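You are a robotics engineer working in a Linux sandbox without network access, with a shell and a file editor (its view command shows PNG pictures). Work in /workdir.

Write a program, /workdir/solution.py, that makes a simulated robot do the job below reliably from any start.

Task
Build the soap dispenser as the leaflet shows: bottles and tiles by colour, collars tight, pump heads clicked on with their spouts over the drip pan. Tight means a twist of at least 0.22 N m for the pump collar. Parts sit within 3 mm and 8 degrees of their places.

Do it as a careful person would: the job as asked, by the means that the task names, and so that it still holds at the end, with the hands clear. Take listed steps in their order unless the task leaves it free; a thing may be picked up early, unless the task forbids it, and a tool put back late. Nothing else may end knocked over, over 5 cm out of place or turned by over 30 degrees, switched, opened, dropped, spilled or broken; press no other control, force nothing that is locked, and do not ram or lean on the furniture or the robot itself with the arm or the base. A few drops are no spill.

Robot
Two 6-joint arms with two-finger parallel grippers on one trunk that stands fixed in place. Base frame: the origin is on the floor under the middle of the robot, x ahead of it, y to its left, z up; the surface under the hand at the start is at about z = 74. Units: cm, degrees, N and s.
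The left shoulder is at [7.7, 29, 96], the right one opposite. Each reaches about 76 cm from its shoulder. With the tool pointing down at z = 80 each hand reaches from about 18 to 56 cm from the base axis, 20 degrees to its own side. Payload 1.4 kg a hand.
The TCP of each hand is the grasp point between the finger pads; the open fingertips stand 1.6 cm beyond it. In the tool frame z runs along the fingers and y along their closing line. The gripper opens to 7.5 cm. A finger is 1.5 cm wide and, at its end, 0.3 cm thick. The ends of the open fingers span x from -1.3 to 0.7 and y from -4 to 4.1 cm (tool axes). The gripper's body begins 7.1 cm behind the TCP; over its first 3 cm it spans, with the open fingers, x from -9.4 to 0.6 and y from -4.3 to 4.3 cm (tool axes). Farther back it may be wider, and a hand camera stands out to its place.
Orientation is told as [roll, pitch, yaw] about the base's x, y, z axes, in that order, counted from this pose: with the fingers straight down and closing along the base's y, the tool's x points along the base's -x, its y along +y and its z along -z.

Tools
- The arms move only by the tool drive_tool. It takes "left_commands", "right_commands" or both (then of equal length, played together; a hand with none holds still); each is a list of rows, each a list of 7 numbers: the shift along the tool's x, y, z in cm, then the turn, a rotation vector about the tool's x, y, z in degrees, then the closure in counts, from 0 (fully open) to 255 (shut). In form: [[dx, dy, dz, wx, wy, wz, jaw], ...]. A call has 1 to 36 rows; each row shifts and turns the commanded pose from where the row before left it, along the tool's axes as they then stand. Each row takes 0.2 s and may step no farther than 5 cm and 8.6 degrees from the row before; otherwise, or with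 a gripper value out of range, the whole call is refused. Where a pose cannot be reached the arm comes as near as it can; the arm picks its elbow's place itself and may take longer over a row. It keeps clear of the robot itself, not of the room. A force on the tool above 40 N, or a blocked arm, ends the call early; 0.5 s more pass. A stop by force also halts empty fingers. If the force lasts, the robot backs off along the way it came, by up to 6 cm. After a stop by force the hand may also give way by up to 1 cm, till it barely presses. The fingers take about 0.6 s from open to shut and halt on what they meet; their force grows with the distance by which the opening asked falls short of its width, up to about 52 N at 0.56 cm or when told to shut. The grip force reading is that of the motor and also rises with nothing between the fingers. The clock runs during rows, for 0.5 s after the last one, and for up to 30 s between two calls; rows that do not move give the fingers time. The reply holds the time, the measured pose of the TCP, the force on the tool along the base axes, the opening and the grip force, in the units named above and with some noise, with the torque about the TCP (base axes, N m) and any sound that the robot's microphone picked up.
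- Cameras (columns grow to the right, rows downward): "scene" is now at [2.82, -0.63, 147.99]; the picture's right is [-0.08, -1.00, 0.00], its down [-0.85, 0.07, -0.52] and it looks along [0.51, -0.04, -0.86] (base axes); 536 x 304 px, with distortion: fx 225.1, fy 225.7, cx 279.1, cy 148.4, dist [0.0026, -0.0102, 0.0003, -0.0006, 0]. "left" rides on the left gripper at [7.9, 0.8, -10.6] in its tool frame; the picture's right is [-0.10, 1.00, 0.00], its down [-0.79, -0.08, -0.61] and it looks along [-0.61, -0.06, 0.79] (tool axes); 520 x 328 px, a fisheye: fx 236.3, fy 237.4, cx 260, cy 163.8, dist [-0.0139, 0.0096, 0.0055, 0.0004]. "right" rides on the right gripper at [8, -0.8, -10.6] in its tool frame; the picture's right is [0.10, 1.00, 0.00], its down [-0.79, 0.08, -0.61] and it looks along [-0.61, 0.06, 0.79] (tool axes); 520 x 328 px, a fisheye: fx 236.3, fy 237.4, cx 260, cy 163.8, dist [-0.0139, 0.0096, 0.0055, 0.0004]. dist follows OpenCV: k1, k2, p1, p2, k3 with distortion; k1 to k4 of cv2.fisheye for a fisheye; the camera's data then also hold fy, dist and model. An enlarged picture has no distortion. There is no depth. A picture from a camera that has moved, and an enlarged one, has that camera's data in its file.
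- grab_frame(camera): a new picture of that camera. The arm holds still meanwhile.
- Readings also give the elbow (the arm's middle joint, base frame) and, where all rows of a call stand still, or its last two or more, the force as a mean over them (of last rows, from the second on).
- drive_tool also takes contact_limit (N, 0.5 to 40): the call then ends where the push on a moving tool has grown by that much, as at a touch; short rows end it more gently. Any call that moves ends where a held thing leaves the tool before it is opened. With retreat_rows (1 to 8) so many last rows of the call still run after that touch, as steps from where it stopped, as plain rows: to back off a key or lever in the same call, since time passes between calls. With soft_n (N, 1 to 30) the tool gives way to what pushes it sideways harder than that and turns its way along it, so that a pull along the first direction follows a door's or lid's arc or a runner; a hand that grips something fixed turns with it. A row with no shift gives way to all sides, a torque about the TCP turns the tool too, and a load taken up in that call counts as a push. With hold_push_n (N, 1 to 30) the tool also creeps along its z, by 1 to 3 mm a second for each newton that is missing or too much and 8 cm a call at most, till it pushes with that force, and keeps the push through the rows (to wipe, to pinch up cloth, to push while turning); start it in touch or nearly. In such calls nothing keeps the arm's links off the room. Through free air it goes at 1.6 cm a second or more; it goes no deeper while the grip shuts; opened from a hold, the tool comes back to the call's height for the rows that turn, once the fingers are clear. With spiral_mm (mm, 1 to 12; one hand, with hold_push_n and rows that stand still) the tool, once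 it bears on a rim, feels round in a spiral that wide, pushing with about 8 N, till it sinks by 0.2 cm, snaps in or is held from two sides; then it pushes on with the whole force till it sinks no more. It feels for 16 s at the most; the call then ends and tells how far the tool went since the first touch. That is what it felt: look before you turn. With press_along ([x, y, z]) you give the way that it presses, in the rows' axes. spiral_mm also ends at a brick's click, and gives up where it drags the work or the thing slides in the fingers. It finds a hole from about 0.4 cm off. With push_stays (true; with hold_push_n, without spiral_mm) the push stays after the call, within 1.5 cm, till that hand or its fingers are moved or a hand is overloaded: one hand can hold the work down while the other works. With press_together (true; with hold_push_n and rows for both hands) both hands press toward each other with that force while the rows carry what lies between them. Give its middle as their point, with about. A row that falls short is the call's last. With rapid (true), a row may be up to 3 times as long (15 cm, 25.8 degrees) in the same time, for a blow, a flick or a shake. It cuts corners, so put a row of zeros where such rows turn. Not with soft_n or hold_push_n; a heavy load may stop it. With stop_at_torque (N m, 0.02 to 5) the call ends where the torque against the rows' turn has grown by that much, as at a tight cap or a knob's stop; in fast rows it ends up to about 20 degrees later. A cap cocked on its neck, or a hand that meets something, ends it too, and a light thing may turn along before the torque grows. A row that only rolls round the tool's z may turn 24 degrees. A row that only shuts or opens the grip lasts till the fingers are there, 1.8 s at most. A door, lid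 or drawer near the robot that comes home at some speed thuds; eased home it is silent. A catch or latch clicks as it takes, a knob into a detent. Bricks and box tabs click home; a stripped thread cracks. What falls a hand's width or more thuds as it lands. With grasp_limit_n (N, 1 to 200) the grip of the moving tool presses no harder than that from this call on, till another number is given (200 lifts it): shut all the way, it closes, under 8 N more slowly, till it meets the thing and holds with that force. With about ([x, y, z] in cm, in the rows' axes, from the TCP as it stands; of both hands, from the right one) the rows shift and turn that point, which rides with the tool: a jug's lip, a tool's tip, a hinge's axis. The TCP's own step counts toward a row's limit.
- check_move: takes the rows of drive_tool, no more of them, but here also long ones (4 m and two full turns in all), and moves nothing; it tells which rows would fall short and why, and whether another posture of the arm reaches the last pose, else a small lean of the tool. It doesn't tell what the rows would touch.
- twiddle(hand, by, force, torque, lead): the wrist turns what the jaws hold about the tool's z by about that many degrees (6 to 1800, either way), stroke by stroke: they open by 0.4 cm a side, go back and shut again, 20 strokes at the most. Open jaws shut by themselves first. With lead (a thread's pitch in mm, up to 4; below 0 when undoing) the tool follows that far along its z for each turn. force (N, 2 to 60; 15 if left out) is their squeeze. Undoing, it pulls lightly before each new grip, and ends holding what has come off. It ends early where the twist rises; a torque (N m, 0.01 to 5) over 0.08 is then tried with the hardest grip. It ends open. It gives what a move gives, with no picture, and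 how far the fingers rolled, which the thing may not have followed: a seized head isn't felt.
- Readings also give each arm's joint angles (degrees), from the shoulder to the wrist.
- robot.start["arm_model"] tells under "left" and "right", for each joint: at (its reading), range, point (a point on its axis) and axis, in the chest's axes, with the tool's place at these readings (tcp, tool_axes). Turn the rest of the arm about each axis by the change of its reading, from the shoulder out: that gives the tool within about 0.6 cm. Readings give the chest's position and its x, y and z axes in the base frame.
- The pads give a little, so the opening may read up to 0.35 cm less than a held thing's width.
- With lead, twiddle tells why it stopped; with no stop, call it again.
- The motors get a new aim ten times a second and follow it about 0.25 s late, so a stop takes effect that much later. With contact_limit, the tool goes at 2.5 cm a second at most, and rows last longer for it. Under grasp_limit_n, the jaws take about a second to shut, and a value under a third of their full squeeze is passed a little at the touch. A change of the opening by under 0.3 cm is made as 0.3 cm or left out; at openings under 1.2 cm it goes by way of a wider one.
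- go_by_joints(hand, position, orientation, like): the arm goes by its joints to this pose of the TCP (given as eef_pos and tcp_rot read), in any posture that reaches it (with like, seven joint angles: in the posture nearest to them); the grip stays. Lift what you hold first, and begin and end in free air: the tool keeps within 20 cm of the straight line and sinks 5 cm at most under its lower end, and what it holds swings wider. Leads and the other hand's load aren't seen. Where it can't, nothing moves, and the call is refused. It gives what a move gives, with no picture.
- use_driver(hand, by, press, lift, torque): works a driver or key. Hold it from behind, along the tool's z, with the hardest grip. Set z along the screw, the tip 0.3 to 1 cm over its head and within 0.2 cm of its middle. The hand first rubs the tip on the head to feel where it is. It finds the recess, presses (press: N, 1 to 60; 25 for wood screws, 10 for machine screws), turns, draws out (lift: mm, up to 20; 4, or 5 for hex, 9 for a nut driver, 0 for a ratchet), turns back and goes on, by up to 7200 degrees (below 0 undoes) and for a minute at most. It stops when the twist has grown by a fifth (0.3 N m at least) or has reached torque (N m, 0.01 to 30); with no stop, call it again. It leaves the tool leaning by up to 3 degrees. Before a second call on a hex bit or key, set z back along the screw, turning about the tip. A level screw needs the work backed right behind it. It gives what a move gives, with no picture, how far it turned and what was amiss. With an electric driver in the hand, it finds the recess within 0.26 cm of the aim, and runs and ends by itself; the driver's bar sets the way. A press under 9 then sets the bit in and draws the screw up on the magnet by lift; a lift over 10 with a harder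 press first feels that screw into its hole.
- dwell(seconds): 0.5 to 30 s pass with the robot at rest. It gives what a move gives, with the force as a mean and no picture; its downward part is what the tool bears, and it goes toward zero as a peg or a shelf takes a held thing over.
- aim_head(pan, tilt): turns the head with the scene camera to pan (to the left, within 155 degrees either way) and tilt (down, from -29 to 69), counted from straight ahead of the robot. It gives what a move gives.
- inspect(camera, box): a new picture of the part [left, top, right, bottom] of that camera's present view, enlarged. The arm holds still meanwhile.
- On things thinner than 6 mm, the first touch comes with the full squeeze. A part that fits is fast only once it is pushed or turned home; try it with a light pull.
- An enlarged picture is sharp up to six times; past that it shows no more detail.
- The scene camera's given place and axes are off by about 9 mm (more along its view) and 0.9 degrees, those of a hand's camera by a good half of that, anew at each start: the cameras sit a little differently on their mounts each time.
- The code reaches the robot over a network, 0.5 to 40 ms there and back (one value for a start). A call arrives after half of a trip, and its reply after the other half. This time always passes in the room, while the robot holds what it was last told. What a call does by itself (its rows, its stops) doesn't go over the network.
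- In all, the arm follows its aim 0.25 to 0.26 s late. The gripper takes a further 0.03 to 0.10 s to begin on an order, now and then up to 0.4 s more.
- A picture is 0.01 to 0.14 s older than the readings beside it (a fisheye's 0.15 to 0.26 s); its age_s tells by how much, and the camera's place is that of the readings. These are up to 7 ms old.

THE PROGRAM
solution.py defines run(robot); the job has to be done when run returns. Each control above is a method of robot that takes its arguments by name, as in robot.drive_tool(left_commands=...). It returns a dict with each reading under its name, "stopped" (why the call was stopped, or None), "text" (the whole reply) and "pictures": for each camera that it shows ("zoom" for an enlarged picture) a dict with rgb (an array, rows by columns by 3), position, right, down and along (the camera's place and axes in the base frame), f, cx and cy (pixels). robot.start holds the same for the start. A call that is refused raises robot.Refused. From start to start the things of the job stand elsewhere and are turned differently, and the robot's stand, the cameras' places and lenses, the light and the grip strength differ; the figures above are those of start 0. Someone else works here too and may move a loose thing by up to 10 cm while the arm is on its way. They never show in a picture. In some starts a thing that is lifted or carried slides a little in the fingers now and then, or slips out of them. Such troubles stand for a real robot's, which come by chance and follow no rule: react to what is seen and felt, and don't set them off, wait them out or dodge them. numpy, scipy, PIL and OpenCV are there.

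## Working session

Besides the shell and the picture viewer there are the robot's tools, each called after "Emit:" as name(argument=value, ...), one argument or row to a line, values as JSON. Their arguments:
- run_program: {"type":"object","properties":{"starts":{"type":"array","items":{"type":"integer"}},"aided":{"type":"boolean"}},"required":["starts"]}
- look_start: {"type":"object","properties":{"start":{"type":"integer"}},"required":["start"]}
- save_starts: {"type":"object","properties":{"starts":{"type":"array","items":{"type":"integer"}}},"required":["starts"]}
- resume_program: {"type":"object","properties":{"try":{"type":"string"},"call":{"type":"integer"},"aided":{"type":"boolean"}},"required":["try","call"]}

Start 0 reads:
time_s: 0.0
left_eef_pos: [31.2, 12.07, 97.15]
left_tcp_rot: [0.0, -0.2, -0.1]
left_contact_force: [-0.5, 0.4, -0.5]
left_moment: [-0.01, -0.02, 0.02]
left_width: 7.5
left_grasp_force: 0.0
left_joint angles: [31.2, 16.1, 0.0, 88.1, 75.7, 90.1, 31.1]
left_elbow: [14.02, 25.2, 121.42]
right_eef_pos: [25.8, -46.8, 97.07]
right_tcp_rot: [-0.5, 0.0, -0.2]
right_contact_force: [0.5, -0.5, -0.7]
right_moment: [-0.02, 0.01, -0.01]
right_width: 7.5
right_grasp_force: 0.1
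right_joint angles: [-34.5, 4.7, 0.0, 101.9, 73.2, 90.4, -34.3]
right_elbow: [9.41, -32.31, 122.31]
chest position: [-0.0, -0.02, 95.99]
chest axes: [[1.0, -0.0002, 0.0], [0.0002, 1.0, 0.0], [0.0, 0.0, 1.0]]
head pan, tilt: [-4.8, 58.9]
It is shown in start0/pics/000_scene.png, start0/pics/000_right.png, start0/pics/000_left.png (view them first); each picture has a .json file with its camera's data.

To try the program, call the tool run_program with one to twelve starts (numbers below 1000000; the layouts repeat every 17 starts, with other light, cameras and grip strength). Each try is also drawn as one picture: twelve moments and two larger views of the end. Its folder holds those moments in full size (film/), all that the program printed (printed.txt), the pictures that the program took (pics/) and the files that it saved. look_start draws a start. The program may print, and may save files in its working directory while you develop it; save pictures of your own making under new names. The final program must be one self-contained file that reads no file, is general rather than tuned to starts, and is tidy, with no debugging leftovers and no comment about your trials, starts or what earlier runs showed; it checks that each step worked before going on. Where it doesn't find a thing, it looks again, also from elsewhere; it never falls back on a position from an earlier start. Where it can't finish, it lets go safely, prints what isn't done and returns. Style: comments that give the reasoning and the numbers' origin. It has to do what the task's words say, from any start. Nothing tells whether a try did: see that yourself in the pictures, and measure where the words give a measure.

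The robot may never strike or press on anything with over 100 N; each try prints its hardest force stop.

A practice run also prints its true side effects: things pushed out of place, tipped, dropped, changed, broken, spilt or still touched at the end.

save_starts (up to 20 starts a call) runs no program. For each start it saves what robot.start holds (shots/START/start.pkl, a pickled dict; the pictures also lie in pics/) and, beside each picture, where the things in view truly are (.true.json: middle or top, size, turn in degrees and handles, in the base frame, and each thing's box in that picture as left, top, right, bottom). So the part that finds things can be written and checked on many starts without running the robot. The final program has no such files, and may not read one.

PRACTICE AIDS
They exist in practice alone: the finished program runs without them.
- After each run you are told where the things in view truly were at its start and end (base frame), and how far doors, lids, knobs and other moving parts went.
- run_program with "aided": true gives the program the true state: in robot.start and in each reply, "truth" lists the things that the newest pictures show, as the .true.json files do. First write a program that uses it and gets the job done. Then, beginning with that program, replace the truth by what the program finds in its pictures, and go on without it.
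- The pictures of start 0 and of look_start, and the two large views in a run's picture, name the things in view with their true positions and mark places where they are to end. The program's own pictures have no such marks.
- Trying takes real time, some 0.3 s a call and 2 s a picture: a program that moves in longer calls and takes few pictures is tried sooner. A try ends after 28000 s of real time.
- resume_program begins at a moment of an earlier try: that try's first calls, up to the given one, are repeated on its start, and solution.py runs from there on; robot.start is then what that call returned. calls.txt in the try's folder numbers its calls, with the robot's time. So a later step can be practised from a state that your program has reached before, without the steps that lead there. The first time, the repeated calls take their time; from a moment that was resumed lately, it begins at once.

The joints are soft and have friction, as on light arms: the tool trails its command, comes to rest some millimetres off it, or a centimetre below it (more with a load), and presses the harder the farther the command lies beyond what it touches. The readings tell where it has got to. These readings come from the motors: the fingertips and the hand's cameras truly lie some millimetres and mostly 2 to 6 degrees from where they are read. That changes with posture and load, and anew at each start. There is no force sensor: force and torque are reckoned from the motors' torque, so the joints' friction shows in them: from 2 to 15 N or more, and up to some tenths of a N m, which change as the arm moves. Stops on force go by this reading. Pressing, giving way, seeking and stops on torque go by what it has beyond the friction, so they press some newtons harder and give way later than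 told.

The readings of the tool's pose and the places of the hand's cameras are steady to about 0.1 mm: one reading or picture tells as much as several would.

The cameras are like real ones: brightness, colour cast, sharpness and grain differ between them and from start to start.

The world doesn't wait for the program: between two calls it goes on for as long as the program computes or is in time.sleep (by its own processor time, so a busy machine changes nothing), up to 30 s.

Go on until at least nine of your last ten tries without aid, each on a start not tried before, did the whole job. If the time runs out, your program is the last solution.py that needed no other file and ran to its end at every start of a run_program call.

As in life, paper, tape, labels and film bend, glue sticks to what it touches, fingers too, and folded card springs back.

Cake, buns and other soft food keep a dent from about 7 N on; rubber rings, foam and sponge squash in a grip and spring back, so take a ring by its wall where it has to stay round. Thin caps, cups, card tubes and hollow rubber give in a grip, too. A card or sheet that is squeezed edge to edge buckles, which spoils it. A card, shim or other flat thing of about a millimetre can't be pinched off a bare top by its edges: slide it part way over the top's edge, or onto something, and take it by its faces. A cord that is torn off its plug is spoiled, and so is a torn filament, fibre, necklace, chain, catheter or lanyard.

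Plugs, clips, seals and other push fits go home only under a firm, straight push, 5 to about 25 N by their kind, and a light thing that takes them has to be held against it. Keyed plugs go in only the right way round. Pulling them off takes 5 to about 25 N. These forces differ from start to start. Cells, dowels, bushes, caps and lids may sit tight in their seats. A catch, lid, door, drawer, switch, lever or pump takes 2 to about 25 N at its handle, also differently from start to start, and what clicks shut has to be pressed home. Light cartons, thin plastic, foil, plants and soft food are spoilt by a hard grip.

```bash
cd /workdir; ls -laR . | head -50; for f in start0/pics/*.json; do echo $f; cat $f; echo; done; nproc; free -g; python3 -V; pip list 2>/dev/null
```

```text
.:
total 16
drwxr-xr-x  4 agent agent 4096 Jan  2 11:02 .
drwxr-xr-x 22 root  root  4096 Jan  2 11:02 ..
drwxr-xr-x  2 agent agent 4096 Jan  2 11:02 pics
drwxr-xr-x  3 agent agent 4096 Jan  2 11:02 start0

./pics:
total 8
drwxr-xr-x 2 agent agent 4096 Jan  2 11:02 .
drwxr-xr-x 4 agent agent 4096 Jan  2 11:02 ..

./start0:
total 12
drwxr-xr-x 3 agent agent 4096 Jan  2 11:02 .
drwxr-xr-x 4 agent agent 4096 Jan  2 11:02 ..
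drwxr-xr-x 2 agent agent 4096 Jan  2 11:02 pics

./start0/pics:
total 820
drwxr-xr-x 2 agent agent   4096 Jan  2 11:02 .
drwxr-xr-x 3 agent agent   4096 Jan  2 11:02 ..
-rw-r--r-- 1 agent agent    273 Jan  1  1970 000_left.json
-rw-r--r-- 1 agent agent 267915 Jan  1  1970 000_left.png
-rw-r--r-- 1 agent agent    273 Jan  1  1970 000_right.json
-rw-r--r-- 1 agent agent 262449 Jan  1  1970 000_right.png
-rw-r--r-- 1 agent agent    275 Jan  1  1970 000_scene.json
-rw-r--r-- 1 agent agent 282190 Jan  1  1970 000_scene.png
start0/pics/000_left.json
{"position": [23.06, 12.89, 107.85], "right": [0.0996, 0.9951, -0.0008], "down": [0.7845, -0.078, 0.6152], "along": [0.6121, -0.0619, -0.7883], "f": 236.3, "cx": 260.0, "cy": 163.8, "fy": 237.4, "dist": [-0.0139, 0.0096, 0.0055, 0.0004], "model": "fisheye", "age_s": 0.189}
start0/pics/000_right.json
{"position": [17.86, -47.42, 107.63], "right": [-0.094, 0.9955, -0.0101], "down": [0.7863, 0.0804, 0.6125], "along": [0.6106, 0.0497, -0.7904], "f": 236.3, "cx": 260.0, "cy": 163.8, "fy": 237.4, "dist": [-0.0139, 0.0096, 0.0055, 0.0004], "model": "fisheye", "age_s": 0.197}
start0/pics/000_scene.json
{"position": [2.82, -0.63, 147.99], "right": [-0.0841, -0.9965, 0.0], "down": [-0.8534, 0.0721, -0.5162], "along": [0.5144, -0.0434, -0.8564], "f": 225.1, "cx": 279.1, "cy": 148.4, "fy": 225.7, "dist": [0.0026, -0.0102, 0.0003, -0.0006, 0], "model": "radial", "age_s": 0.102}
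2
               total        used        free      shared  buff/cache   available
Mem:               3           0           3           0           0           3
Swap:              0           0           0
Python 3.13.15
```

View /workdir/start0/pics/000_scene.png

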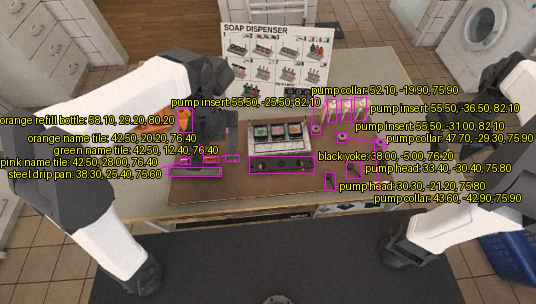

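View /workdir/start0/pics/000_right.png

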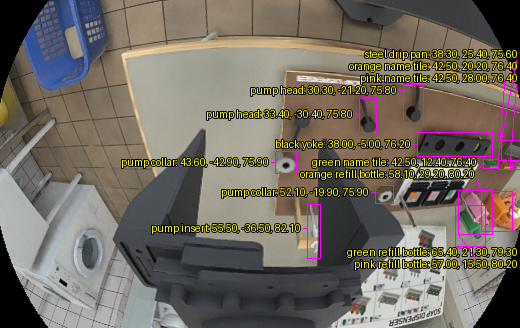

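View /workdir/start0/pics/000_left.png

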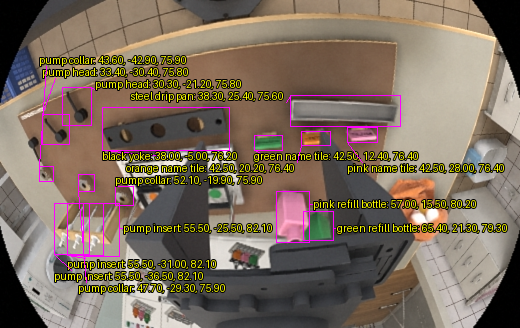

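Emit:
save_starts(
  starts=[0,1,2,3,4,5,6,7,8,9,10,11,12,13,14,15,16],
)

```text
shots/0: start.pkl, pics/000_scene.true.json, pics/000_right.true.json, pics/000_left.true.json
shots/1: start.pkl, pics/000_scene.true.json, pics/000_right.true.json, pics/000_left.true.json
shots/2: start.pkl, pics/000_scene.true.json, pics/000_right.true.json, pics/000_left.true.json
shots/3: start.pkl, pics/000_scene.true.json, pics/000_right.true.json, pics/000_left.true.json
shots/4: start.pkl, pics/000_scene.true.json, pics/000_right.true.json, pics/000_left.true.json
shots/5: start.pkl, pics/000_scene.true.json, pics/000_right.true.json, pics/000_left.true.json
shots/6: start.pkl, pics/000_scene.true.json, pics/000_right.true.json, pics/000_left.true.json
shots/7: start.pkl, pics/000_scene.true.json, pics/000_right.true.json, pics/000_left.true.json
shots/8: start.pkl, pics/000_scene.true.json, pics/000_right.true.json, pics/000_left.true.json
shots/9: start.pkl, pics/000_scene.true.json, pics/000_right.true.json, pics/000_left.true.json
shots/10: start.pkl, pics/000_scene.true.json, pics/000_right.true.json, pics/000_left.true.json
shots/11: start.pkl, pics/000_scene.true.json, pics/000_right.true.json, pics/000_left.true.json
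shots/12: start.pkl, pics/000_scene.true.json, pics/000_right.true.json, pics/000_left.true.json
shots/13: start.pkl, pics/000_scene.true.json, pics/000_right.true.json, pics/000_left.true.json
shots/14: start.pkl, pics/000_scene.true.json, pics/000_right.true.json, pics/000_left.true.json
shots/15: start.pkl, pics/000_scene.true.json, pics/000_right.true.json, pics/000_left.true.json
shots/16: start.pkl, pics/000_scene.true.json, pics/000_right.true.json, pics/000_left.true.json
```

```bash
cd /workdir; ls -R shots | head -40; python3 -c "
import numpy, scipy, cv2, PIL
print(numpy.__version__, scipy.__version__, cv2.__version__, PIL.__version__)
"; cat shots/0/pics/000_scene.true.json
```

```text
shots:
0
1
10
11
12
13
14
15
16
2
3
4
5
6
7
8
9

shots/0:
pics
start.pkl

shots/0/pics:
000_left.json
000_left.png
000_left.true.json
000_right.json
000_right.png
000_right.true.json
000_scene.json
000_scene.png
000_scene.true.json

shots/1:
pics
start.pkl

shots/1/pics:
000_left.json
2.3.5 1.16.1 4.12.0 12.3.0
{"time_s": 0.0, "things": [{"name": "green refill bottle", "centre": [65.4, 21.3, 79.3], "size": [4.6, 4.6, 10.6], "yaw": -139.0, "tilt": 0, "foot_top_z": [74.0, 84.6]}, {"name": "green name tile", "centre": [42.5, 12.4, 76.4], "size": [4.4, 0.5, 3.0], "yaw": -90.0, "tilt": 0, "foot_top_z": [74.9, 77.9], "box": [225, 155, 239, 161]}, {"name": "pump insert", "centre": [55.5, -25.5, 82.1], "size": [2.4, 2.4, 12.9], "yaw": -90.0, "tilt": 0, "foot_top_z": [75.7, 88.6], "box": [327, 99, 336, 122]}, {"name": "pink refill bottle", "centre": [57.0, 15.5, 80.2], "size": [4.6, 4.6, 10.6], "yaw": 159.0, "tilt": 0, "foot_top_z": [74.9, 85.5]}, {"name": "pink name tile", "centre": [42.5, 28.0, 76.4], "size": [4.4, 0.5, 3.0], "yaw": -90.0, "tilt": 0, "foot_top_z": [74.9, 77.9], "box":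 [180, 158, 190, 164]}, {"name": "pump insert", "centre": [55.5, -31.0, 82.1], "size": [2.4, 2.4, 12.9], "yaw": -90.0, "tilt": 0, "foot_top_z": [75.7, 88.6], "box": [341, 99, 351, 121]}, {"name": "orange refill bottle", "centre": [58.1, 29.2, 80.2], "size": [4.6, 4.6, 10.6], "yaw": -87.0, "tilt": 0, "foot_top_z": [74.9, 85.5], "box": [178, 108, 192, 132]}, {"name": "orange name tile", "centre": [42.5, 20.2, 76.4], "size": [4.4, 0.5, 3.0], "yaw": -90.0, "tilt": 0, "foot_top_z": [74.9, 77.9], "box": [203, 156, 218, 162]}, {"name": "pump insert", "centre": [55.5, -36.5, 82.1], "size": [2.4, 2.4, 12.9], "yaw": -90.0, "tilt": 0, "foot_top_z": [75.7, 88.6], "box": [354, 97, 366, 120]}, {"name": "black yoke", "centre": [38.0, -5.0, 76.2], "size": [22.8, 4.2, 0.8], "yaw": -90.0, "tilt": 0, "foot_top_z": [75.8, 76.6], "box": [249, 156, 314, 173]}, {"name": "steel drip pan", "centre": [38.3, 25.4, 75.6], "size": [18.0, 3.2, 1.5], "yaw": 85.0, "tilt": 0, "foot_top_z": [74.9, 76.4], "box": [168, 167, 221, 176]}, {"name": "pump collar", "centre": [52.1, -19.9, 75.9], "size": [3.4, 3.4, 2.0], "yaw": -164.0, "tilt": 0, "foot_top_z": [74.9, 76.9], "box": [311, 125, 320, 134]}, {"name": "pump head", "centre": [30.3, -21.2, 75.8], "size": [2.3, 6.5, 1.9], "yaw": -78.0, "tilt": 0, "foot_top_z": [74.9, 76.8], "box": [325, 172, 335, 190]}, {"name": "pump collar", "centre": [47.7, -29.3, 75.9], "size": [3.4, 3.4, 2.0], "yaw": 66.0, "tilt": 0, "foot_top_z": [74.9, 76.9], "box": [337, 133, 347, 142]}, {"name": "pump head", "centre": [33.4, -30.4, 75.8], "size": [2.3, 6.5, 1.9], "yaw": -62.0, "tilt": 0, "foot_top_z": [74.9, 76.8], "box": [346, 162, 361, 178]}, {"name": "pump collar", "centre": [43.6, -42.9, 75.9], "size": [3.4, 3.4, 2.0], "yaw": -175.0, "tilt": 0, "foot_top_z": [74.9, 76.9], "box":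 [374, 139, 386, 148]}]}
```

```bash
cd /workdir; python3 -c "
import pickle
d=pickle.load(open('shots/0/start.pkl','rb'))
for k,v in d.items():
    if k=='pictures':
        for c,p in v.items(): print(c,{kk:(vv if kk!='rgb' else vv.shape) for kk,vv in p.items()})
    else: print(k,v)
"
cat > solution.py <<'E'
def run(robot):
    s=robot.start
    print(s.keys())
    r=robot.inspect(camera='scene', box=[215,15,340,100])
    print(r['text'])
    for b in ([218,20,280,60],[275,20,337,60],[218,55,280,95],[275,55,337,95],[235,110,325,180],[310,90,400,195],[140,90,250,180]):
        r=robot.inspect(camera='scene', box=b)
    print({k:v for k,v in r['pictures']['zoom'].items() if k!='rgb'}, r['pictures']['zoom']['rgb'].shape)
    print({k:v for k,v in r.items() if k!='pictures'})
E
```

```text
stopped None
text time_s: 0.0
left_eef_pos: [31.2, 12.07, 97.15]
left_tcp_rot: [0.0, -0.2, -0.1]
left_contact_force: [-0.5, 0.4, -0.5]
left_moment: [-0.01, -0.02, 0.02]
left_width: 7.5
left_grasp_force: 0.0
left_joint angles: [31.2, 16.1, 0.0, 88.1, 75.7, 90.1, 31.1]
left_elbow: [14.02, 25.2, 121.42]
right_eef_pos: [25.8, -46.8, 97.07]
right_tcp_rot: [-0.5, 0.0, -0.2]
right_contact_force: [0.5, -0.5, -0.7]
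right_moment: [-0.02, 0.01, -0.01]
right_width: 7.5
right_grasp_force: 0.1
right_joint angles: [-34.5, 4.7, 0.0, 101.9, 73.2, 90.4, -34.3]
right_elbow: [9.41, -32.31, 122.31]
chest position: [-0.0, -0.02, 95.99]
chest axes: [[1.0, -0.0002, 0.0], [0.0002, 1.0, 0.0], [0.0, 0.0, 1.0]]
head pan, tilt: [-4.8, 58.9]
time_s 0.0
left_eef_pos [31.2, 12.07, 97.15]
left_tcp_rot [0.0, -0.2, -0.1]
left_contact_force [-0.5, 0.4, -0.5]
left_moment [-0.01, -0.02, 0.02]
left_width 7.5
left_grasp_force 0.0
left_joint angles [31.2, 16.1, 0.0, 88.1, 75.7, 90.1, 31.1]
left_elbow [14.02, 25.2, 121.42]
right_eef_pos [25.8, -46.8, 97.07]
right_tcp_rot [-0.5, 0.0, -0.2]
right_contact_force [0.5, -0.5, -0.7]
right_moment [-0.02, 0.01, -0.01]
right_width 7.5
right_grasp_force 0.1
right_joint angles [-34.5, 4.7, 0.0, 101.9, 73.2, 90.4, -34.3]
right_elbow [9.41, -32.31, 122.31]
chest position [-0.0, -0.02, 95.99]
chest axes [[1.0, -0.0002, 0.0], [0.0002, 1.0, 0.0], [0.0, 0.0, 1.0]]
head pan, tilt [-4.8, 58.9]
scene {'position': array([  2.82,  -0.63, 147.99]), 'right': array([-0.0841, -0.9965,  0.    ]), 'down': array([-0.8534,  0.0721, -0.5162]), 'along': array([ 0.5144, -0.0434, -0.8564]), 'f': 225.1, 'cx': 279.1, 'cy': 148.4, 'fy': 225.7, 'dist': array([ 0.0026, -0.0102,  0.0003, -0.0006,  0.    ]), 'model': 'radial', 'age_s': 0.102, 'rgb': (304, 536, 3)}
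right {'position': array([ 17.86, -47.42, 107.63]), 'right': array([-0.094 ,  0.9955, -0.0101]), 'down': array([0.7863, 0.0804, 0.6125]), 'along': array([ 0.6106,  0.0497, -0.7904]), 'f': 236.3, 'cx': 260.0, 'cy': 163.8, 'fy': 237.4, 'dist': array([-0.0139,  0.0096,  0.0055,  0.0004]), 'model': 'fisheye', 'age_s': 0.197, 'rgb': (328, 520, 3)}
left {'position': array([ 23.06,  12.89, 107.85]), 'right': array([ 9.960e-02,  9.951e-01, -8.000e-04]), 'down': array([ 0.7845, -0.078 ,  0.6152]), 'along': array([ 0.6121, -0.0619, -0.7883]), 'f': 236.3, 'cx': 260.0, 'cy': 163.8, 'fy': 237.4, 'dist': array([-0.0139,  0.0096,  0.0055,  0.0004]), 'model': 'fisheye', 'age_s': 0.189, 'rgb': (328, 520, 3)}
arm_model {'left': {'at': [31.23, 16.09, 0.0, 88.09, 75.67, 90.06, 31.13], 'range': [[-148.0, 173.0], [-88.0, 118.0], [0.0, 0.0], [2.0, 175.0], [-88.0, 88.0], [2.0, 178.0], [-118.0, 118.0]], 'point': [[6.0, 30.0, -4.09], [7.71, 28.96, 0.0], [7.71, 28.96, 0.0], [13.96, 25.17, 25.37], [35.53, 12.09, 25.18], [38.93, 10.03, 17.79], [35.56, 12.08, 14.25]], 'axis': [[0.0, 0.0, -1.0], [0.5185, 0.8551, 0.0], [0.0, 0.0, 0.0], [0.5185, 0.8551, 0.0], [0.5185, 0.8551, 0.0], [0.8551, -0.5185, 0.0026], [-0.0028, 0.0005, 1.0]], 'slides': [False, False, False, False, False, False, False], 'tcp': [31.2, 12.08, 1.14], 'tool_axes': [[-1.0, 0.0017, -0.0028], [0.0017, 1.0, -0.0005], [0.0028, -0.0005, -1.0]]}, 'right': {'at': [-34.51, 4.65, 0.0, 101.89, 73.15, 90.42, -34.32], 'range': [[-148.0, 173.0], [-88.0, 118.0], [0.0, 0.0], [2.0, 175.0], [-88.0, 88.0], [2.0, 178.0], [-118.0, 118.0]], 'point': [[6.0, -30.0, -4.09], [7.65, -31.13, 0.0], [7.65, -31.13, 0.0], [9.41, -32.34, 26.31], [30.17, -46.62, 25.09], [33.46, -48.88, 17.71], [30.21, -46.68, 14.16]], 'axis': [[0.0, 0.0, 1.0], [0.5666, 0.824, 0.0], [0.0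, 0.0, 0.0], [0.5666, 0.824, 0.0], [0.5666, 0.824, 0.0], [-0.824, 0.5666, -0.0053], [0.0002, -0.0091, -1.0]], 'slides': [False, False, False, False, False, False, False], 'tcp': [25.81, -46.78, 1.06], 'tool_axes': [[-1.0, 0.0034, -0.0003], [0.0034, 1.0, -0.0091], [0.0002, -0.0091, -1.0]]}}
```

Emit:
run_program(
  starts=[0],
  aided=true,
)

```text
start 0: the program ran to its end; ended at 0 s after 8 calls; force stops 0; side effects: none; picture: runs/002_start0/film.png
truly, at the start (base frame, cm): green refill bottle middle [65.4, 21.3, 79.3], turned -139.0 degrees; green name tile middle [42.5, 12.4, 76.4], turned -90.0 degrees; pump insert middle [55.5, -25.5, 82.1], turned -90.0 degrees; pink refill bottle middle [57.0, 15.5, 80.2], turned 159.0 degrees; pink name tile middle [42.5, 28.0, 76.4], turned -90.0 degrees; pump insert middle [55.5, -31.0, 82.1], turned -90.0 degrees; orange refill bottle middle [58.1, 29.2, 80.2], turned -87.0 degrees; orange name tile middle [42.5, 20.2, 76.4], turned -90.0 degrees; pump insert middle [55.5, -36.5, 82.1], turned -90.0 degrees; black yoke middle [38.0, -5.0, 76.2], turned -90.0 degrees; steel drip pan middle [38.3, 25.4, 75.6], turned 85.0 degrees; pump collar middle [52.1, -19.9, 75.9], turned -164.0 degrees; pump head middle [30.3, -21.2, 75.8], turned -78.0 degrees; pump collar middle [47.7, -29.3, 75.9], turned 66.0 degrees; pump head middle [33.4, -30.4, 75.8], turned -62.0 degrees; pump collar middle [43.6, -42.9, 75.9], turned -175.0 degrees
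truly, at the end (base frame, cm): green refill bottle middle [65.4, 21.3, 79.3], turned -139.0 degrees; green name tile middle [42.5, 12.4, 76.4], turned -90.0 degrees; pump insert middle [55.5, -25.5, 82.1], turned -90.0 degrees; pink refill bottle middle [57.0, 15.5, 80.2], turned 159.0 degrees; pink name tile middle [42.5, 28.0, 76.4], turned -90.0 degrees; pump insert middle [55.5, -31.0, 82.1], turned -90.0 degrees; orange refill bottle middle [58.1, 29.2, 80.2], turned -87.0 degrees; orange name tile middle [42.5, 20.2, 76.4], turned -90.0 degrees; pump insert middle [55.5, -36.5, 82.1], turned -90.0 degrees; black yoke middle [38.0, -5.0, 76.2], turned -90.0 degrees; steel drip pan middle [38.3, 25.4, 75.6], turned 85.0 degrees; pump collar middle [52.1, -19.9, 75.9], turned -164.0 degrees; pump head middle [30.3, -21.2, 75.8], turned -78.0 degrees; pump collar middle [47.7, -29.3, 75.9], turned 66.0 degrees; pump head middle [33.4, -30.4, 75.8], turned -62.0 degrees; pump collar middle [43.6, -42.9, 75.9], turned -175.0 degrees
839, -0.9965,  0.    ]), 'down': array([-0.8534,  0.0719, -0.5162]), 'along': array([ 0.5144, -0.0433, -0.8564]), 'f': 767.8, 'cx': 554.6, 'cy': 198.7, 'age_s': 0.116} (306, 536, 3)
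{'stopped': None, 'text': '3.41 times; it has an f, cx and cy of its own', '3.41 times; it has an f, cx and cy of its own': '', 'truth': [{'name': 'green refill bottle', 'centre': [65.4, 21.3, 79.3], 'size': [4.6, 4.6, 10.6], 'yaw': -139.0, 'tilt': 0, 'foot_top_z': [74.0, 84.6]}, {'name': 'green name tile', 'centre': [42.5, 12.4, 76.4], 'size': [4.4, 0.5, 3.0], 'yaw': -90.0, 'tilt': 0, 'foot_top_z': [74.9, 77.9]}, {'name': 'pump insert', 'centre': [55.5, -25.5, 82.1], 'size': [2.4, 2.4, 12.9], 'yaw': -90.0, 'tilt': 0, 'foot_top_z': [75.7, 88.6]}, {'name': 'pink refill bottle', 'centre': [57.0, 15.5, 80.2], 'size': [4.6, 4.6, 10.6], 'yaw': 159.0, 'tilt': 0, 'foot_top_z': [74.9, 85.5]}, {'name': 'pink name tile', 'centre': [42.5, 28.0, 76.4], 'size': [4.4, 0.5, 3.0], 'yaw': -90.0, 'tilt': 0, 'foot_top_z': [74.9, 77.9]}, {'name': 'pump insert', 'centre': [55.5, -31.0, 82.1], 'size': [2.4, 2.4, 12.9], 'yaw': -90.0, 'tilt': 0, 'foot_top_z': [75.7, 88.6]}, {'name': 'orange refill bottle', 'centre': [58.1, 29.2, 80.2], 'size': [4.6, 4.6, 10.6], 'yaw': -87.0, 'tilt': 0, 'foot_top_z': [74.9, 85.5]}, {'name': 'orange name tile', 'centre': [42.5, 20.2, 76.4], 'size': [4.4, 0.5, 3.0], 'yaw': -90.0, 'tilt': 0, 'foot_top_z': [74.9, 77.9]}, {'name': 'pump insert', 'centre': [55.5, -36.5, 82.1], 'size': [2.4, 2.4, 12.9], 'yaw': -90.0, 'tilt': 0, 'foot_top_z': [75.7, 88.6]}, {'name': 'black yoke', 'centre': [38.0, -5.0, 76.2], 'size': [22.8, 4.2, 0.8], 'yaw': -90.0, 'tilt': 0, 'foot_top_z': [75.8, 76.6]}, {'name': 'steel drip pan', 'centre': [38.3, 25.4, 75.6], 'size': [18.0, 3.2, 1.5], 'yaw': 85.0, 'tilt': 0, 'foot_top_z': [74.9, 76.4]}, {'name': 'pump collar', 'centre': [52.1, -19.9, 75.9], 'size': [3.4, 3.4, 2.0], 'yaw': -164.0, 'tilt': 0, 'foot_top_z': [74.9, 76.9]}, {'name': 'pump head',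 'centre': [30.3, -21.2, 75.8], 'size': [2.3, 6.5, 1.9], 'yaw': -78.0, 'tilt': 0, 'foot_top_z': [74.9, 76.8]}, {'name': 'pump collar', 'centre': [47.7, -29.3, 75.9], 'size': [3.4, 3.4, 2.0], 'yaw': 66.0, 'tilt': 0, 'foot_top_z': [74.9, 76.9]}, {'name': 'pump head', 'centre': [33.4, -30.4, 75.8], 'size': [2.3, 6.5, 1.9], 'yaw': -62.0, 'tilt': 0, 'foot_top_z': [74.9, 76.8]}, {'name': 'pump collar', 'centre': [43.6, -42.9, 75.9], 'size': [3.4, 3.4, 2.0], 'yaw': -175.0, 'tilt': 0, 'foot_top_z': [74.9, 76.9]}]}
```

```bash
cd /workdir; ls -R runs/002_start0; cat runs/002_start0/calls.txt; python3 -c "
from PIL import Image
import glob
fs=sorted(glob.glob('runs/002_start0/pics/*zoom*.png'))
for f in fs: print(f, Image.open(f).size)
"
```

```text
runs/002_start0:
calls.txt
film
film.png
pics
printed.txt
solution.py

runs/002_start0/film:
00_0s.png
01_0s.png
02_0s.png
03_0s.png
04_0s.png
05_0s.png
06_0s.png
07_0s.png
08_0s.png
09_0s.png
10_0s.png
11_0s.png

runs/002_start0/pics:
000_left.json
000_left.png
000_right.json
000_right.png
000_scene.json
000_scene.png
001_zoom.json
001_zoom.png
002_zoom.json
002_zoom.png
003_zoom.json
003_zoom.png
004_zoom.json
004_zoom.png
005_zoom.json
005_zoom.png
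006_zoom.json
006_zoom.png
007_zoom.json
007_zoom.png
008_zoom.json
008_zoom.png
1 0.0 s inspect
2 0.0 s inspect
3 0.0 s inspect
4 0.0 s inspect
5 0.1 s inspect
6 0.1 s inspect
7 0.1 s inspect
8 0.1 s inspect
runs/002_start0/pics/001_zoom.png (536, 306)
runs/002_start0/pics/002_zoom.png (536, 306)
runs/002_start0/pics/003_zoom.png (536, 306)
runs/002_start0/pics/004_zoom.png (536, 306)
runs/002_start0/pics/005_zoom.png (536, 306)
runs/002_start0/pics/006_zoom.png (536, 306)
runs/002_start0/pics/007_zoom.png (536, 306)
runs/002_start0/pics/008_zoom.png (536, 306)
```

View /workdir/runs/002_start0/film.png

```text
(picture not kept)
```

```bash
cd /workdir; mkdir -p tmp; cat > mont.py <<'E'
import sys
from PIL import Image
def mont(files,out,cols=2,scale=1.0):
    ims=[Image.open(f).convert('RGB') for f in files]
    ims=[i.resize((int(i.width*scale),int(i.height*scale)),Image.LANCZOS) for i in ims]
    w=max(i.width for i in ims);h=max(i.height for i in ims)
    rows=(len(ims)+cols-1)//cols
    M=Image.new('RGB',(w*cols,h*rows))
    for k,i in enumerate(ims): M.paste(i,((k%cols)*w,(k//cols)*h))
    M.save(out)
if __name__=='__main__':
    mont(sys.argv[4:],sys.argv[1],int(sys.argv[2]),float(sys.argv[3]))
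E
P=runs/002_start0/pics; python3 mont.py tmp/a.png 2 1.5 $P/00{2,3,4,5}_zoom.png;  python3 mont.py tmp/b.png 2 1.5 $P/00{1,6,7,8}_zoom.png
```

```text
(no output)
```

View /workdir/tmp/a.png

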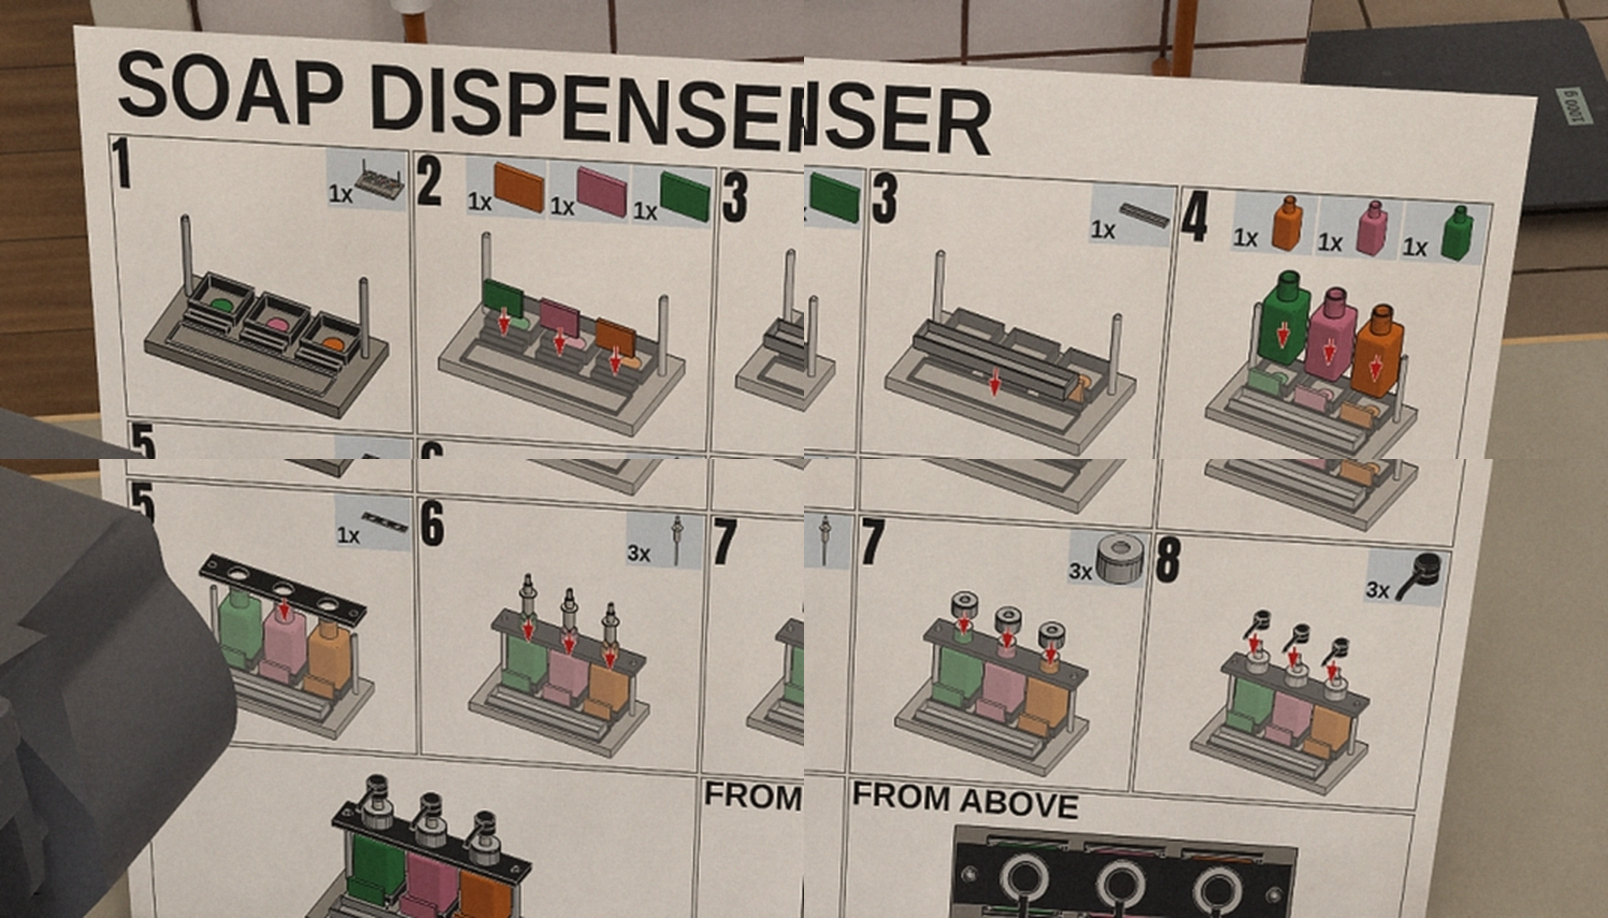

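View /workdir/tmp/b.png

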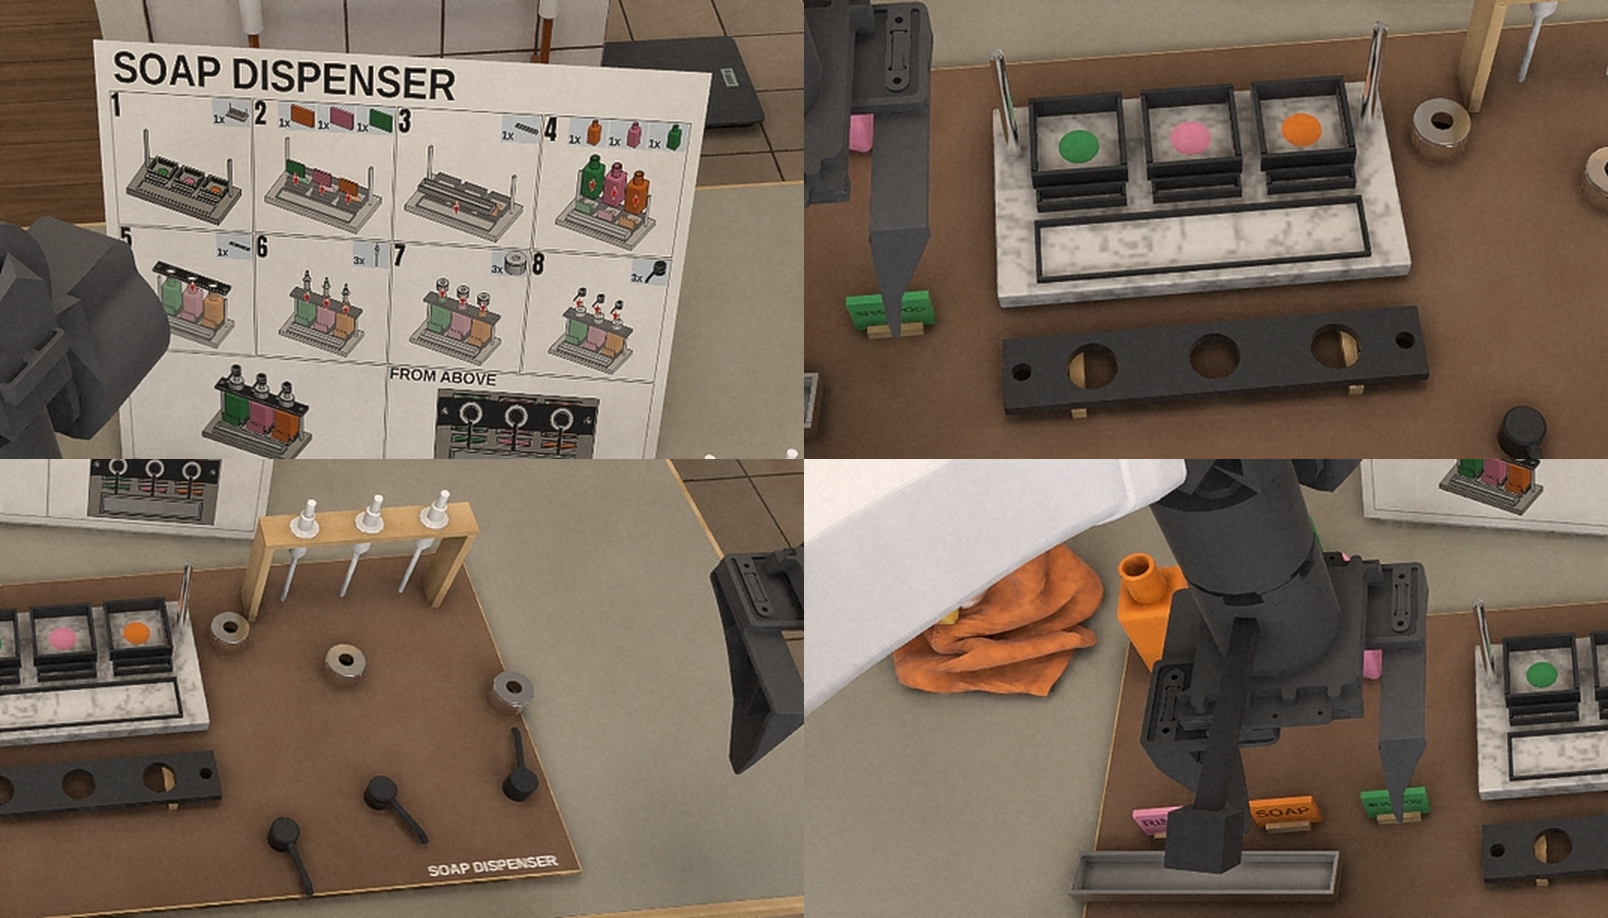

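```bash
cd /workdir; python3 mont.py tmp/a.png 3 1.0 shots/{0,1,2,3,4,5,6,7,8}/pics/000_scene.png; python3 mont.py tmp/b.png 3 1.0 shots/{9,10,11,12,13,14,15,16}/pics/000_scene.png
python3 - <<'E'
import json,pickle
for s in range(17):
    d=pickle.load(open(f'shots/{s}/start.pkl','rb'))
    T={}
    for c in ('scene','left','right'):
        for t in json.load(open(f'shots/{s}/pics/000_{c}.true.json'))['things']:
            T[(t['name'],tuple(t['centre']))]=t
    print('--',s,d['left_eef_pos'],d['right_eef_pos'],d['head pan, tilt'],d['chest position'])
    print('; '.join(f"{k[0].replace('refill ','').replace('name ','').replace('pump ','')} {k[1][0]:.0f},{k[1][1]:.0f},{k[1][2]:.1f} {t['yaw']:.0f}" for k,t in sorted(T.items(),key=lambda kv:kv[0][0].split()[-1])))
    if s in (1,2,3): print({k[0]:t['size'] for k,t in T.items()})
E
```

```text
-- 0 [31.2, 12.07, 97.15] [25.8, -46.8, 97.07] [-4.8, 58.9] [-0.0, -0.02, 95.99]
green bottle 65,21,79.3 -139; pink bottle 57,16,80.2 159; orange bottle 58,29,80.2 -87; collar 52,-20,75.9 -164; collar 48,-29,75.9 66; collar 44,-43,75.9 -175; head 30,-21,75.8 -78; head 33,-30,75.8 -62; insert 56,-26,82.1 -90; insert 56,-31,82.1 -90; insert 56,-36,82.1 -90; steel drip pan 38,25,75.6 85; green tile 42,12,76.4 -90; pink tile 42,28,76.4 -90; orange tile 42,20,76.4 -90; black yoke 38,-5,76.2 -90
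-- 1 [31.09, 12.19, 97.13] [24.95, -47.48, 101.11] [0.5, 50.9] [-0.0, -0.01, 95.99]
green bottle 54,20,80.2 -90; pink bottle 54,12,80.2 -90; orange bottle 69,23,76.3 90; collar 51,-21,75.9 -148; collar 50,-37,75.9 -4; collar 50,-43,75.9 50; head 34,-23,75.8 -113; head 40,-36,75.8 139; insert 56,-26,82.1 -90; insert 56,-31,82.1 -90; insert 56,-36,82.1 -90; steel drip pan 34,20,75.6 -90; green tile 42,12,76.4 -90; pink tile 42,28,76.4 -90; orange tile 42,20,76.4 -90; black yoke 38,-5,76.2 -90
{'green refill bottle': [4.6, 4.6, 10.6], 'green name tile': [4.4, 0.5, 3.0], 'pump insert': [2.4, 2.4, 12.9], 'pink refill bottle': [4.6, 4.6, 10.6], 'pink name tile': [4.4, 0.5, 3.0], 'orange refill bottle': [4.6, 4.6, 10.6], 'orange name tile': [4.4, 0.5, 3.0], 'black yoke': [22.8, 4.2, 0.8], 'steel drip pan': [18.0, 3.2, 1.5], 'pump collar': [3.4, 3.4, 2.0], 'pump head': [2.3, 6.5, 1.9]}
-- 2 [29.51, 15.68, 99.99] [27.88, -44.2, 97.1] [1.1, 62.2] [-0.01, 0.0, 96.0]
green bottle 52,29,80.2 -80; pink bottle 50,16,80.2 -141; orange bottle 52,36,80.2 43; collar 45,-20,75.9 -92; collar 39,-29,75.9 -101; collar 37,-37,75.9 75; head 26,-12,75.8 -84; head 32,-24,75.8 -105; insert 50,-20,82.1 -90; insert 50,-26,82.1 -90; insert 50,-32,82.1 -90; steel drip pan 27,19,75.6 98; green tile 38,17,76.4 -90; pink tile 38,33,76.4 -90; orange tile 38,25,76.4 -90; black yoke 33,0,76.2 -90
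{'green refill bottle': [4.6, 4.6, 10.6], 'green name tile': [4.4, 0.5, 3.0], 'pump insert': [2.4, 2.4, 12.9], 'pink refill bottle': [4.6, 4.6, 10.6], 'pink name tile': [4.4, 0.5, 3.0], 'orange refill bottle': [4.6, 4.6, 10.6], 'orange name tile': [4.4, 0.5, 3.0], 'black yoke': [22.8, 4.2, 0.8], 'steel drip pan': [18.0, 3.2, 1.5], 'pump collar': [3.4, 3.4, 2.0], 'pump head': [2.3, 6.5, 1.9]}
-- 3 [25.07, 46.97, 102.42] [27.03, -45.36, 100.03] [-2.1, 59.6] [-0.02, 0.0, 96.0]
green bottle 59,25,80.2 -90; pink bottle 56,18,80.2 -16; orange bottle 70,30,79.3 47; collar 51,-19,75.9 -90; collar 48,-29,75.9 73; collar 53,-38,75.9 168; head 43,-16,75.8 -95; head 35,-27,75.8 60; insert 60,-20,82.1 -90; insert 60,-26,82.1 -90; insert 60,-32,82.1 -90; steel drip pan 39,25,75.6 -90; green tile 48,17,76.4 -90; pink tile 48,33,76.4 -90; orange tile 48,25,76.4 -90; black yoke 43,0,76.2 -90
{'green refill bottle': [4.6, 4.6, 10.6], 'green name tile': [4.4, 0.5, 3.0], 'pump insert': [2.4, 2.4, 12.9], 'pink refill bottle': [4.6, 4.6, 10.6], 'pink name tile': [4.4, 0.5, 3.0], 'orange refill bottle': [4.6, 4.6, 10.6], 'orange name tile': [4.4, 0.5, 3.0], 'black yoke': [22.8, 4.2, 0.8], 'steel drip pan': [18.0, 3.2, 1.5], 'pump collar': [3.4, 3.4, 2.0], 'pump head': [2.3, 6.5, 1.9]}
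-- 4 [26.25, 45.75, 101.7] [25.76, -46.45, 96.94] [-10.8, 52.8] [0.02, 0.0, 95.99]
green bottle 60,24,80.2 -121; pink bottle 56,13,80.2 116; orange bottle 57,31,80.2 -4; collar 49,-24,75.9 -113; collar 43,-30,75.9 -13; collar 43,-41,75.9 150; head 32,-20,75.8 -135; head 32,-32,75.8 -14; insert 56,-26,82.1 -90; insert 56,-31,82.1 -90; insert 56,-36,82.1 -90; steel drip pan 34,20,75.6 -90; green tile 42,12,76.4 -90; pink tile 42,28,76.4 -90; orange tile 42,20,76.4 -90; black yoke 38,-5,76.2 -90
-- 5 [28.61, 17.35, 101.98] [27.16, -44.53, 99.79] [7.8, 59.2] [0.02, -0.0, 96.0]
green bottle 59,26,80.2 -69; pink bottle 52,18,80.2 -20; orange bottle 53,36,80.2 101; collar 50,-16,75.9 -81; collar 47,-26,75.9 -135; collar 46,-33,75.9 -90; head 35,-20,75.8 171; head 36,-26,75.8 -90; insert 56,-20,82.1 -90; insert 56,-26,82.1 -90; insert 56,-32,82.1 -90; steel drip pan 35,23,75.6 -114; green tile 42,17,76.4 -90; pink tile 42,33,76.4 -90; orange tile 42,25,76.4 -90; black yoke 38,0,76.2 -90
-- 6 [30.22, 14.05, 97.18] [31.06, -12.24, 100.1] [4.3, 58.4] [-0.0, 0.01, 96.01]
green bottle 60,26,80.2 -124; pink bottle 60,16,80.2 23; orange bottle 49,32,80.2 -35; collar 44,-22,75.9 101; collar 47,-27,75.9 -100; collar 41,-34,75.9 -42; head 34,-21,75.8 -99; head 28,-27,75.8 -70; insert 56,-20,82.1 -90; insert 56,-26,82.1 -90; insert 56,-32,82.1 -90; steel drip pan 34,25,75.6 -90; green tile 42,17,76.4 -90; pink tile 42,33,76.4 -90; orange tile 42,25,76.4 -90; black yoke 38,0,76.2 -90
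-- 7 [26.59, 45.56, 96.96] [25.42, -46.7, 102.59] [-11.9, 51.3] [0.01, 0.0, 96.01]
green bottle 59,20,80.2 -90; pink bottle 59,12,80.2 -90; orange bottle 55,32,80.2 66; collar 51,-24,75.9 -90; collar 51,-31,75.9 -90; collar 54,-44,75.9 171; head 41,-24,75.8 -90; head 38,-30,75.8 157; insert 60,-26,82.1 -90; insert 60,-31,82.1 -90; insert 60,-36,82.1 -90; steel drip pan 44,19,75.6 90; green tile 48,12,76.4 -90; pink tile 48,28,76.4 -90; orange tile 48,20,76.4 -90; black yoke 43,-5,76.2 -90
-- 8 [27.76, 43.54, 96.86] [32.19, -22.76, 97.13] [-7.3, 58.6] [0.01, -0.0, 96.01]
green bottle 49,20,80.2 -103; pink bottle 50,8,80.2 116; orange bottle 64,26,79.7 129; collar 46,-27,75.9 125; collar 45,-35,75.9 77; collar 40,-48,75.9 -98; head 30,-27,75.8 -9; head 36,-36,75.8 -90; insert 56,-30,82.1 -90; insert 56,-36,82.1 -90; insert 56,-42,82.1 -90; steel drip pan 33,20,75.6 66; green tile 42,7,76.4 -90; pink tile 42,23,76.4 -90; orange tile 42,15,76.4 -90; black yoke 38,-10,76.2 -90
-- 9 [35.52, 22.64, 99.38] [28.83, -42.05, 97.0] [21.3, 66.8] [0.0, -0.02, 96.01]
green bottle 43,31,80.2 -98; pink bottle 44,24,80.2 37; orange bottle 53,38,80.2 -55; collar 41,-14,75.9 -90; collar 41,-21,75.9 -90; collar 39,-33,75.9 -92; head 30,-12,75.8 -79; head 35,-22,75.8 -169; insert 50,-16,82.1 -90; insert 50,-21,82.1 -90; insert 50,-26,82.1 -90; steel drip pan 29,30,75.6 -90; green tile 38,22,76.4 -90; pink tile 38,38,76.4 -90; orange tile 38,30,76.4 -90; black yoke 33,5,76.2 -90
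-- 10 [26.59, 6.12, 97.16] [33.02, -21.6, 97.14] [-12.6, 61.8] [-0.01, 0.01, 95.99]
green bottle 49,16,80.2 -94; pink bottle 38,8,80.2 -66; orange bottle 42,24,80.2 86; collar 36,-29,75.9 -90; collar 36,-34,75.9 -19; collar 35,-42,75.9 -155; head 31,-27,75.8 -171; head 22,-39,75.8 -88; insert 46,-30,82.1 -90; insert 46,-36,82.1 -90; insert 46,-42,82.1 -90; steel drip pan 23,20,75.6 -85; green tile 32,7,76.4 -90; pink tile 32,23,76.4 -90; orange tile 32,15,76.4 -90; black yoke 28,-10,76.2 -90
-- 11 [26.54, 6.76, 97.12] [31.5, -23.95, 99.59] [-7.4, 65.9] [-0.0, -0.0, 95.97]
green bottle 43,18,80.2 11; pink bottle 44,7,80.2 -90; orange bottle 39,29,80.2 155; collar 36,-29,75.9 -90; collar 38,-35,75.9 -2; collar 36,-47,75.9 -27; head 23,-30,75.8 76; head 19,-41,75.8 -92; insert 46,-30,82.1 -90; insert 46,-36,82.1 -90; insert 46,-42,82.1 -90; steel drip pan 23,16,75.6 -134; green tile 32,7,76.4 -90; pink tile 32,23,76.4 -90; orange tile 32,15,76.4 -90; black yoke 28,-10,76.2 -90
-- 12 [26.93, 4.87, 97.14] [32.6, -22.17, 97.14] [-11.0, 63.1] [-0.02, -0.01, 96.0]
green bottle 44,15,80.2 -90; pink bottle 39,8,80.2 -5; orange bottle 56,15,76.3 74; collar 36,-28,75.9 -102; collar 34,-38,75.9 57; collar 30,-44,75.9 -114; head 26,-29,75.8 -90; head 27,-37,75.8 169; insert 46,-30,82.1 -90; insert 46,-36,82.1 -90; insert 46,-42,82.1 -90; steel drip pan 24,15,75.6 -90; green tile 32,7,76.4 -90; pink tile 32,23,76.4 -90; orange tile 32,15,76.4 -90; black yoke 28,-10,76.2 -90
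-- 13 [33.25, 21.17, 97.14] [27.42, -44.72, 97.04] [1.5, 57.9] [0.01, -0.0, 95.99]
green bottle 69,28,79.7 37; pink bottle 59,17,80.2 -90; orange bottle 55,32,80.2 -18; collar 48,-19,75.9 12; collar 53,-24,75.9 -124; collar 54,-34,75.9 103; head 35,-13,75.8 -77; head 34,-26,75.8 127; insert 60,-20,82.1 -90; insert 60,-26,82.1 -90; insert 60,-32,82.1 -90; steel drip pan 39,25,75.6 -90; green tile 48,17,76.4 -90; pink tile 48,33,76.4 -90; orange tile 48,25,76.4 -90; black yoke 43,0,76.2 -90
-- 14 [28.9, 16.74, 100.69] [27.42, -44.29, 100.59] [-1.7, 59.6] [-0.02, -0.0, 96.0]
green bottle 67,32,76.3 -152; pink bottle 54,17,80.2 -90; orange bottle 51,36,80.2 165; collar 43,-17,75.9 25; collar 44,-28,75.9 -120; collar 49,-33,75.9 -168; head 35,-19,75.8 80; head 28,-27,75.8 -86; insert 56,-20,82.1 -90; insert 56,-26,82.1 -90; insert 56,-32,82.1 -90; steel drip pan 34,22,75.6 74; green tile 42,17,76.4 -90; pink tile 42,33,76.4 -90; orange tile 42,25,76.4 -90; black yoke 38,0,76.2 -90
-- 15 [30.86, 12.69, 97.14] [25.61, -47.03, 101.7] [0.6, 60.2] [-0.0, 0.02, 96.0]
green bottle 56,15,80.2 96; pink bottle 48,12,80.2 45; orange bottle 50,32,80.2 -118; collar 44,-22,75.9 104; collar 43,-33,75.9 -45; collar 43,-39,75.9 -94; head 36,-20,75.8 -113; head 29,-28,75.8 114; insert 56,-26,82.1 -90; insert 56,-31,82.1 -90; insert 56,-36,82.1 -90; steel drip pan 32,19,75.6 97; green tile 42,12,76.4 -90; pink tile 42,28,76.4 -90; orange tile 42,20,76.4 -90; black yoke 38,-5,76.2 -90
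-- 16 [23.08, 49.55, 97.12] [28.69, -42.77, 97.07] [12.8, 55.7] [0.0, 0.01, 96.01]
green bottle 69,29,79.3 90; pink bottle 53,22,80.2 115; orange bottle 58,43,80.2 -119; collar 50,-10,75.9 -54; collar 51,-21,75.9 -90; collar 49,-31,75.9 147; head 39,-10,75.8 91; head 41,-21,75.8 -90; insert 60,-16,82.1 -90; insert 60,-21,82.1 -90; insert 60,-26,82.1 -90; steel drip pan 40,36,75.6 -113; green tile 48,22,76.4 -90; pink tile 48,38,76.4 -90; orange tile 48,30,76.4 -90; black yoke 43,5,76.2 -90
```

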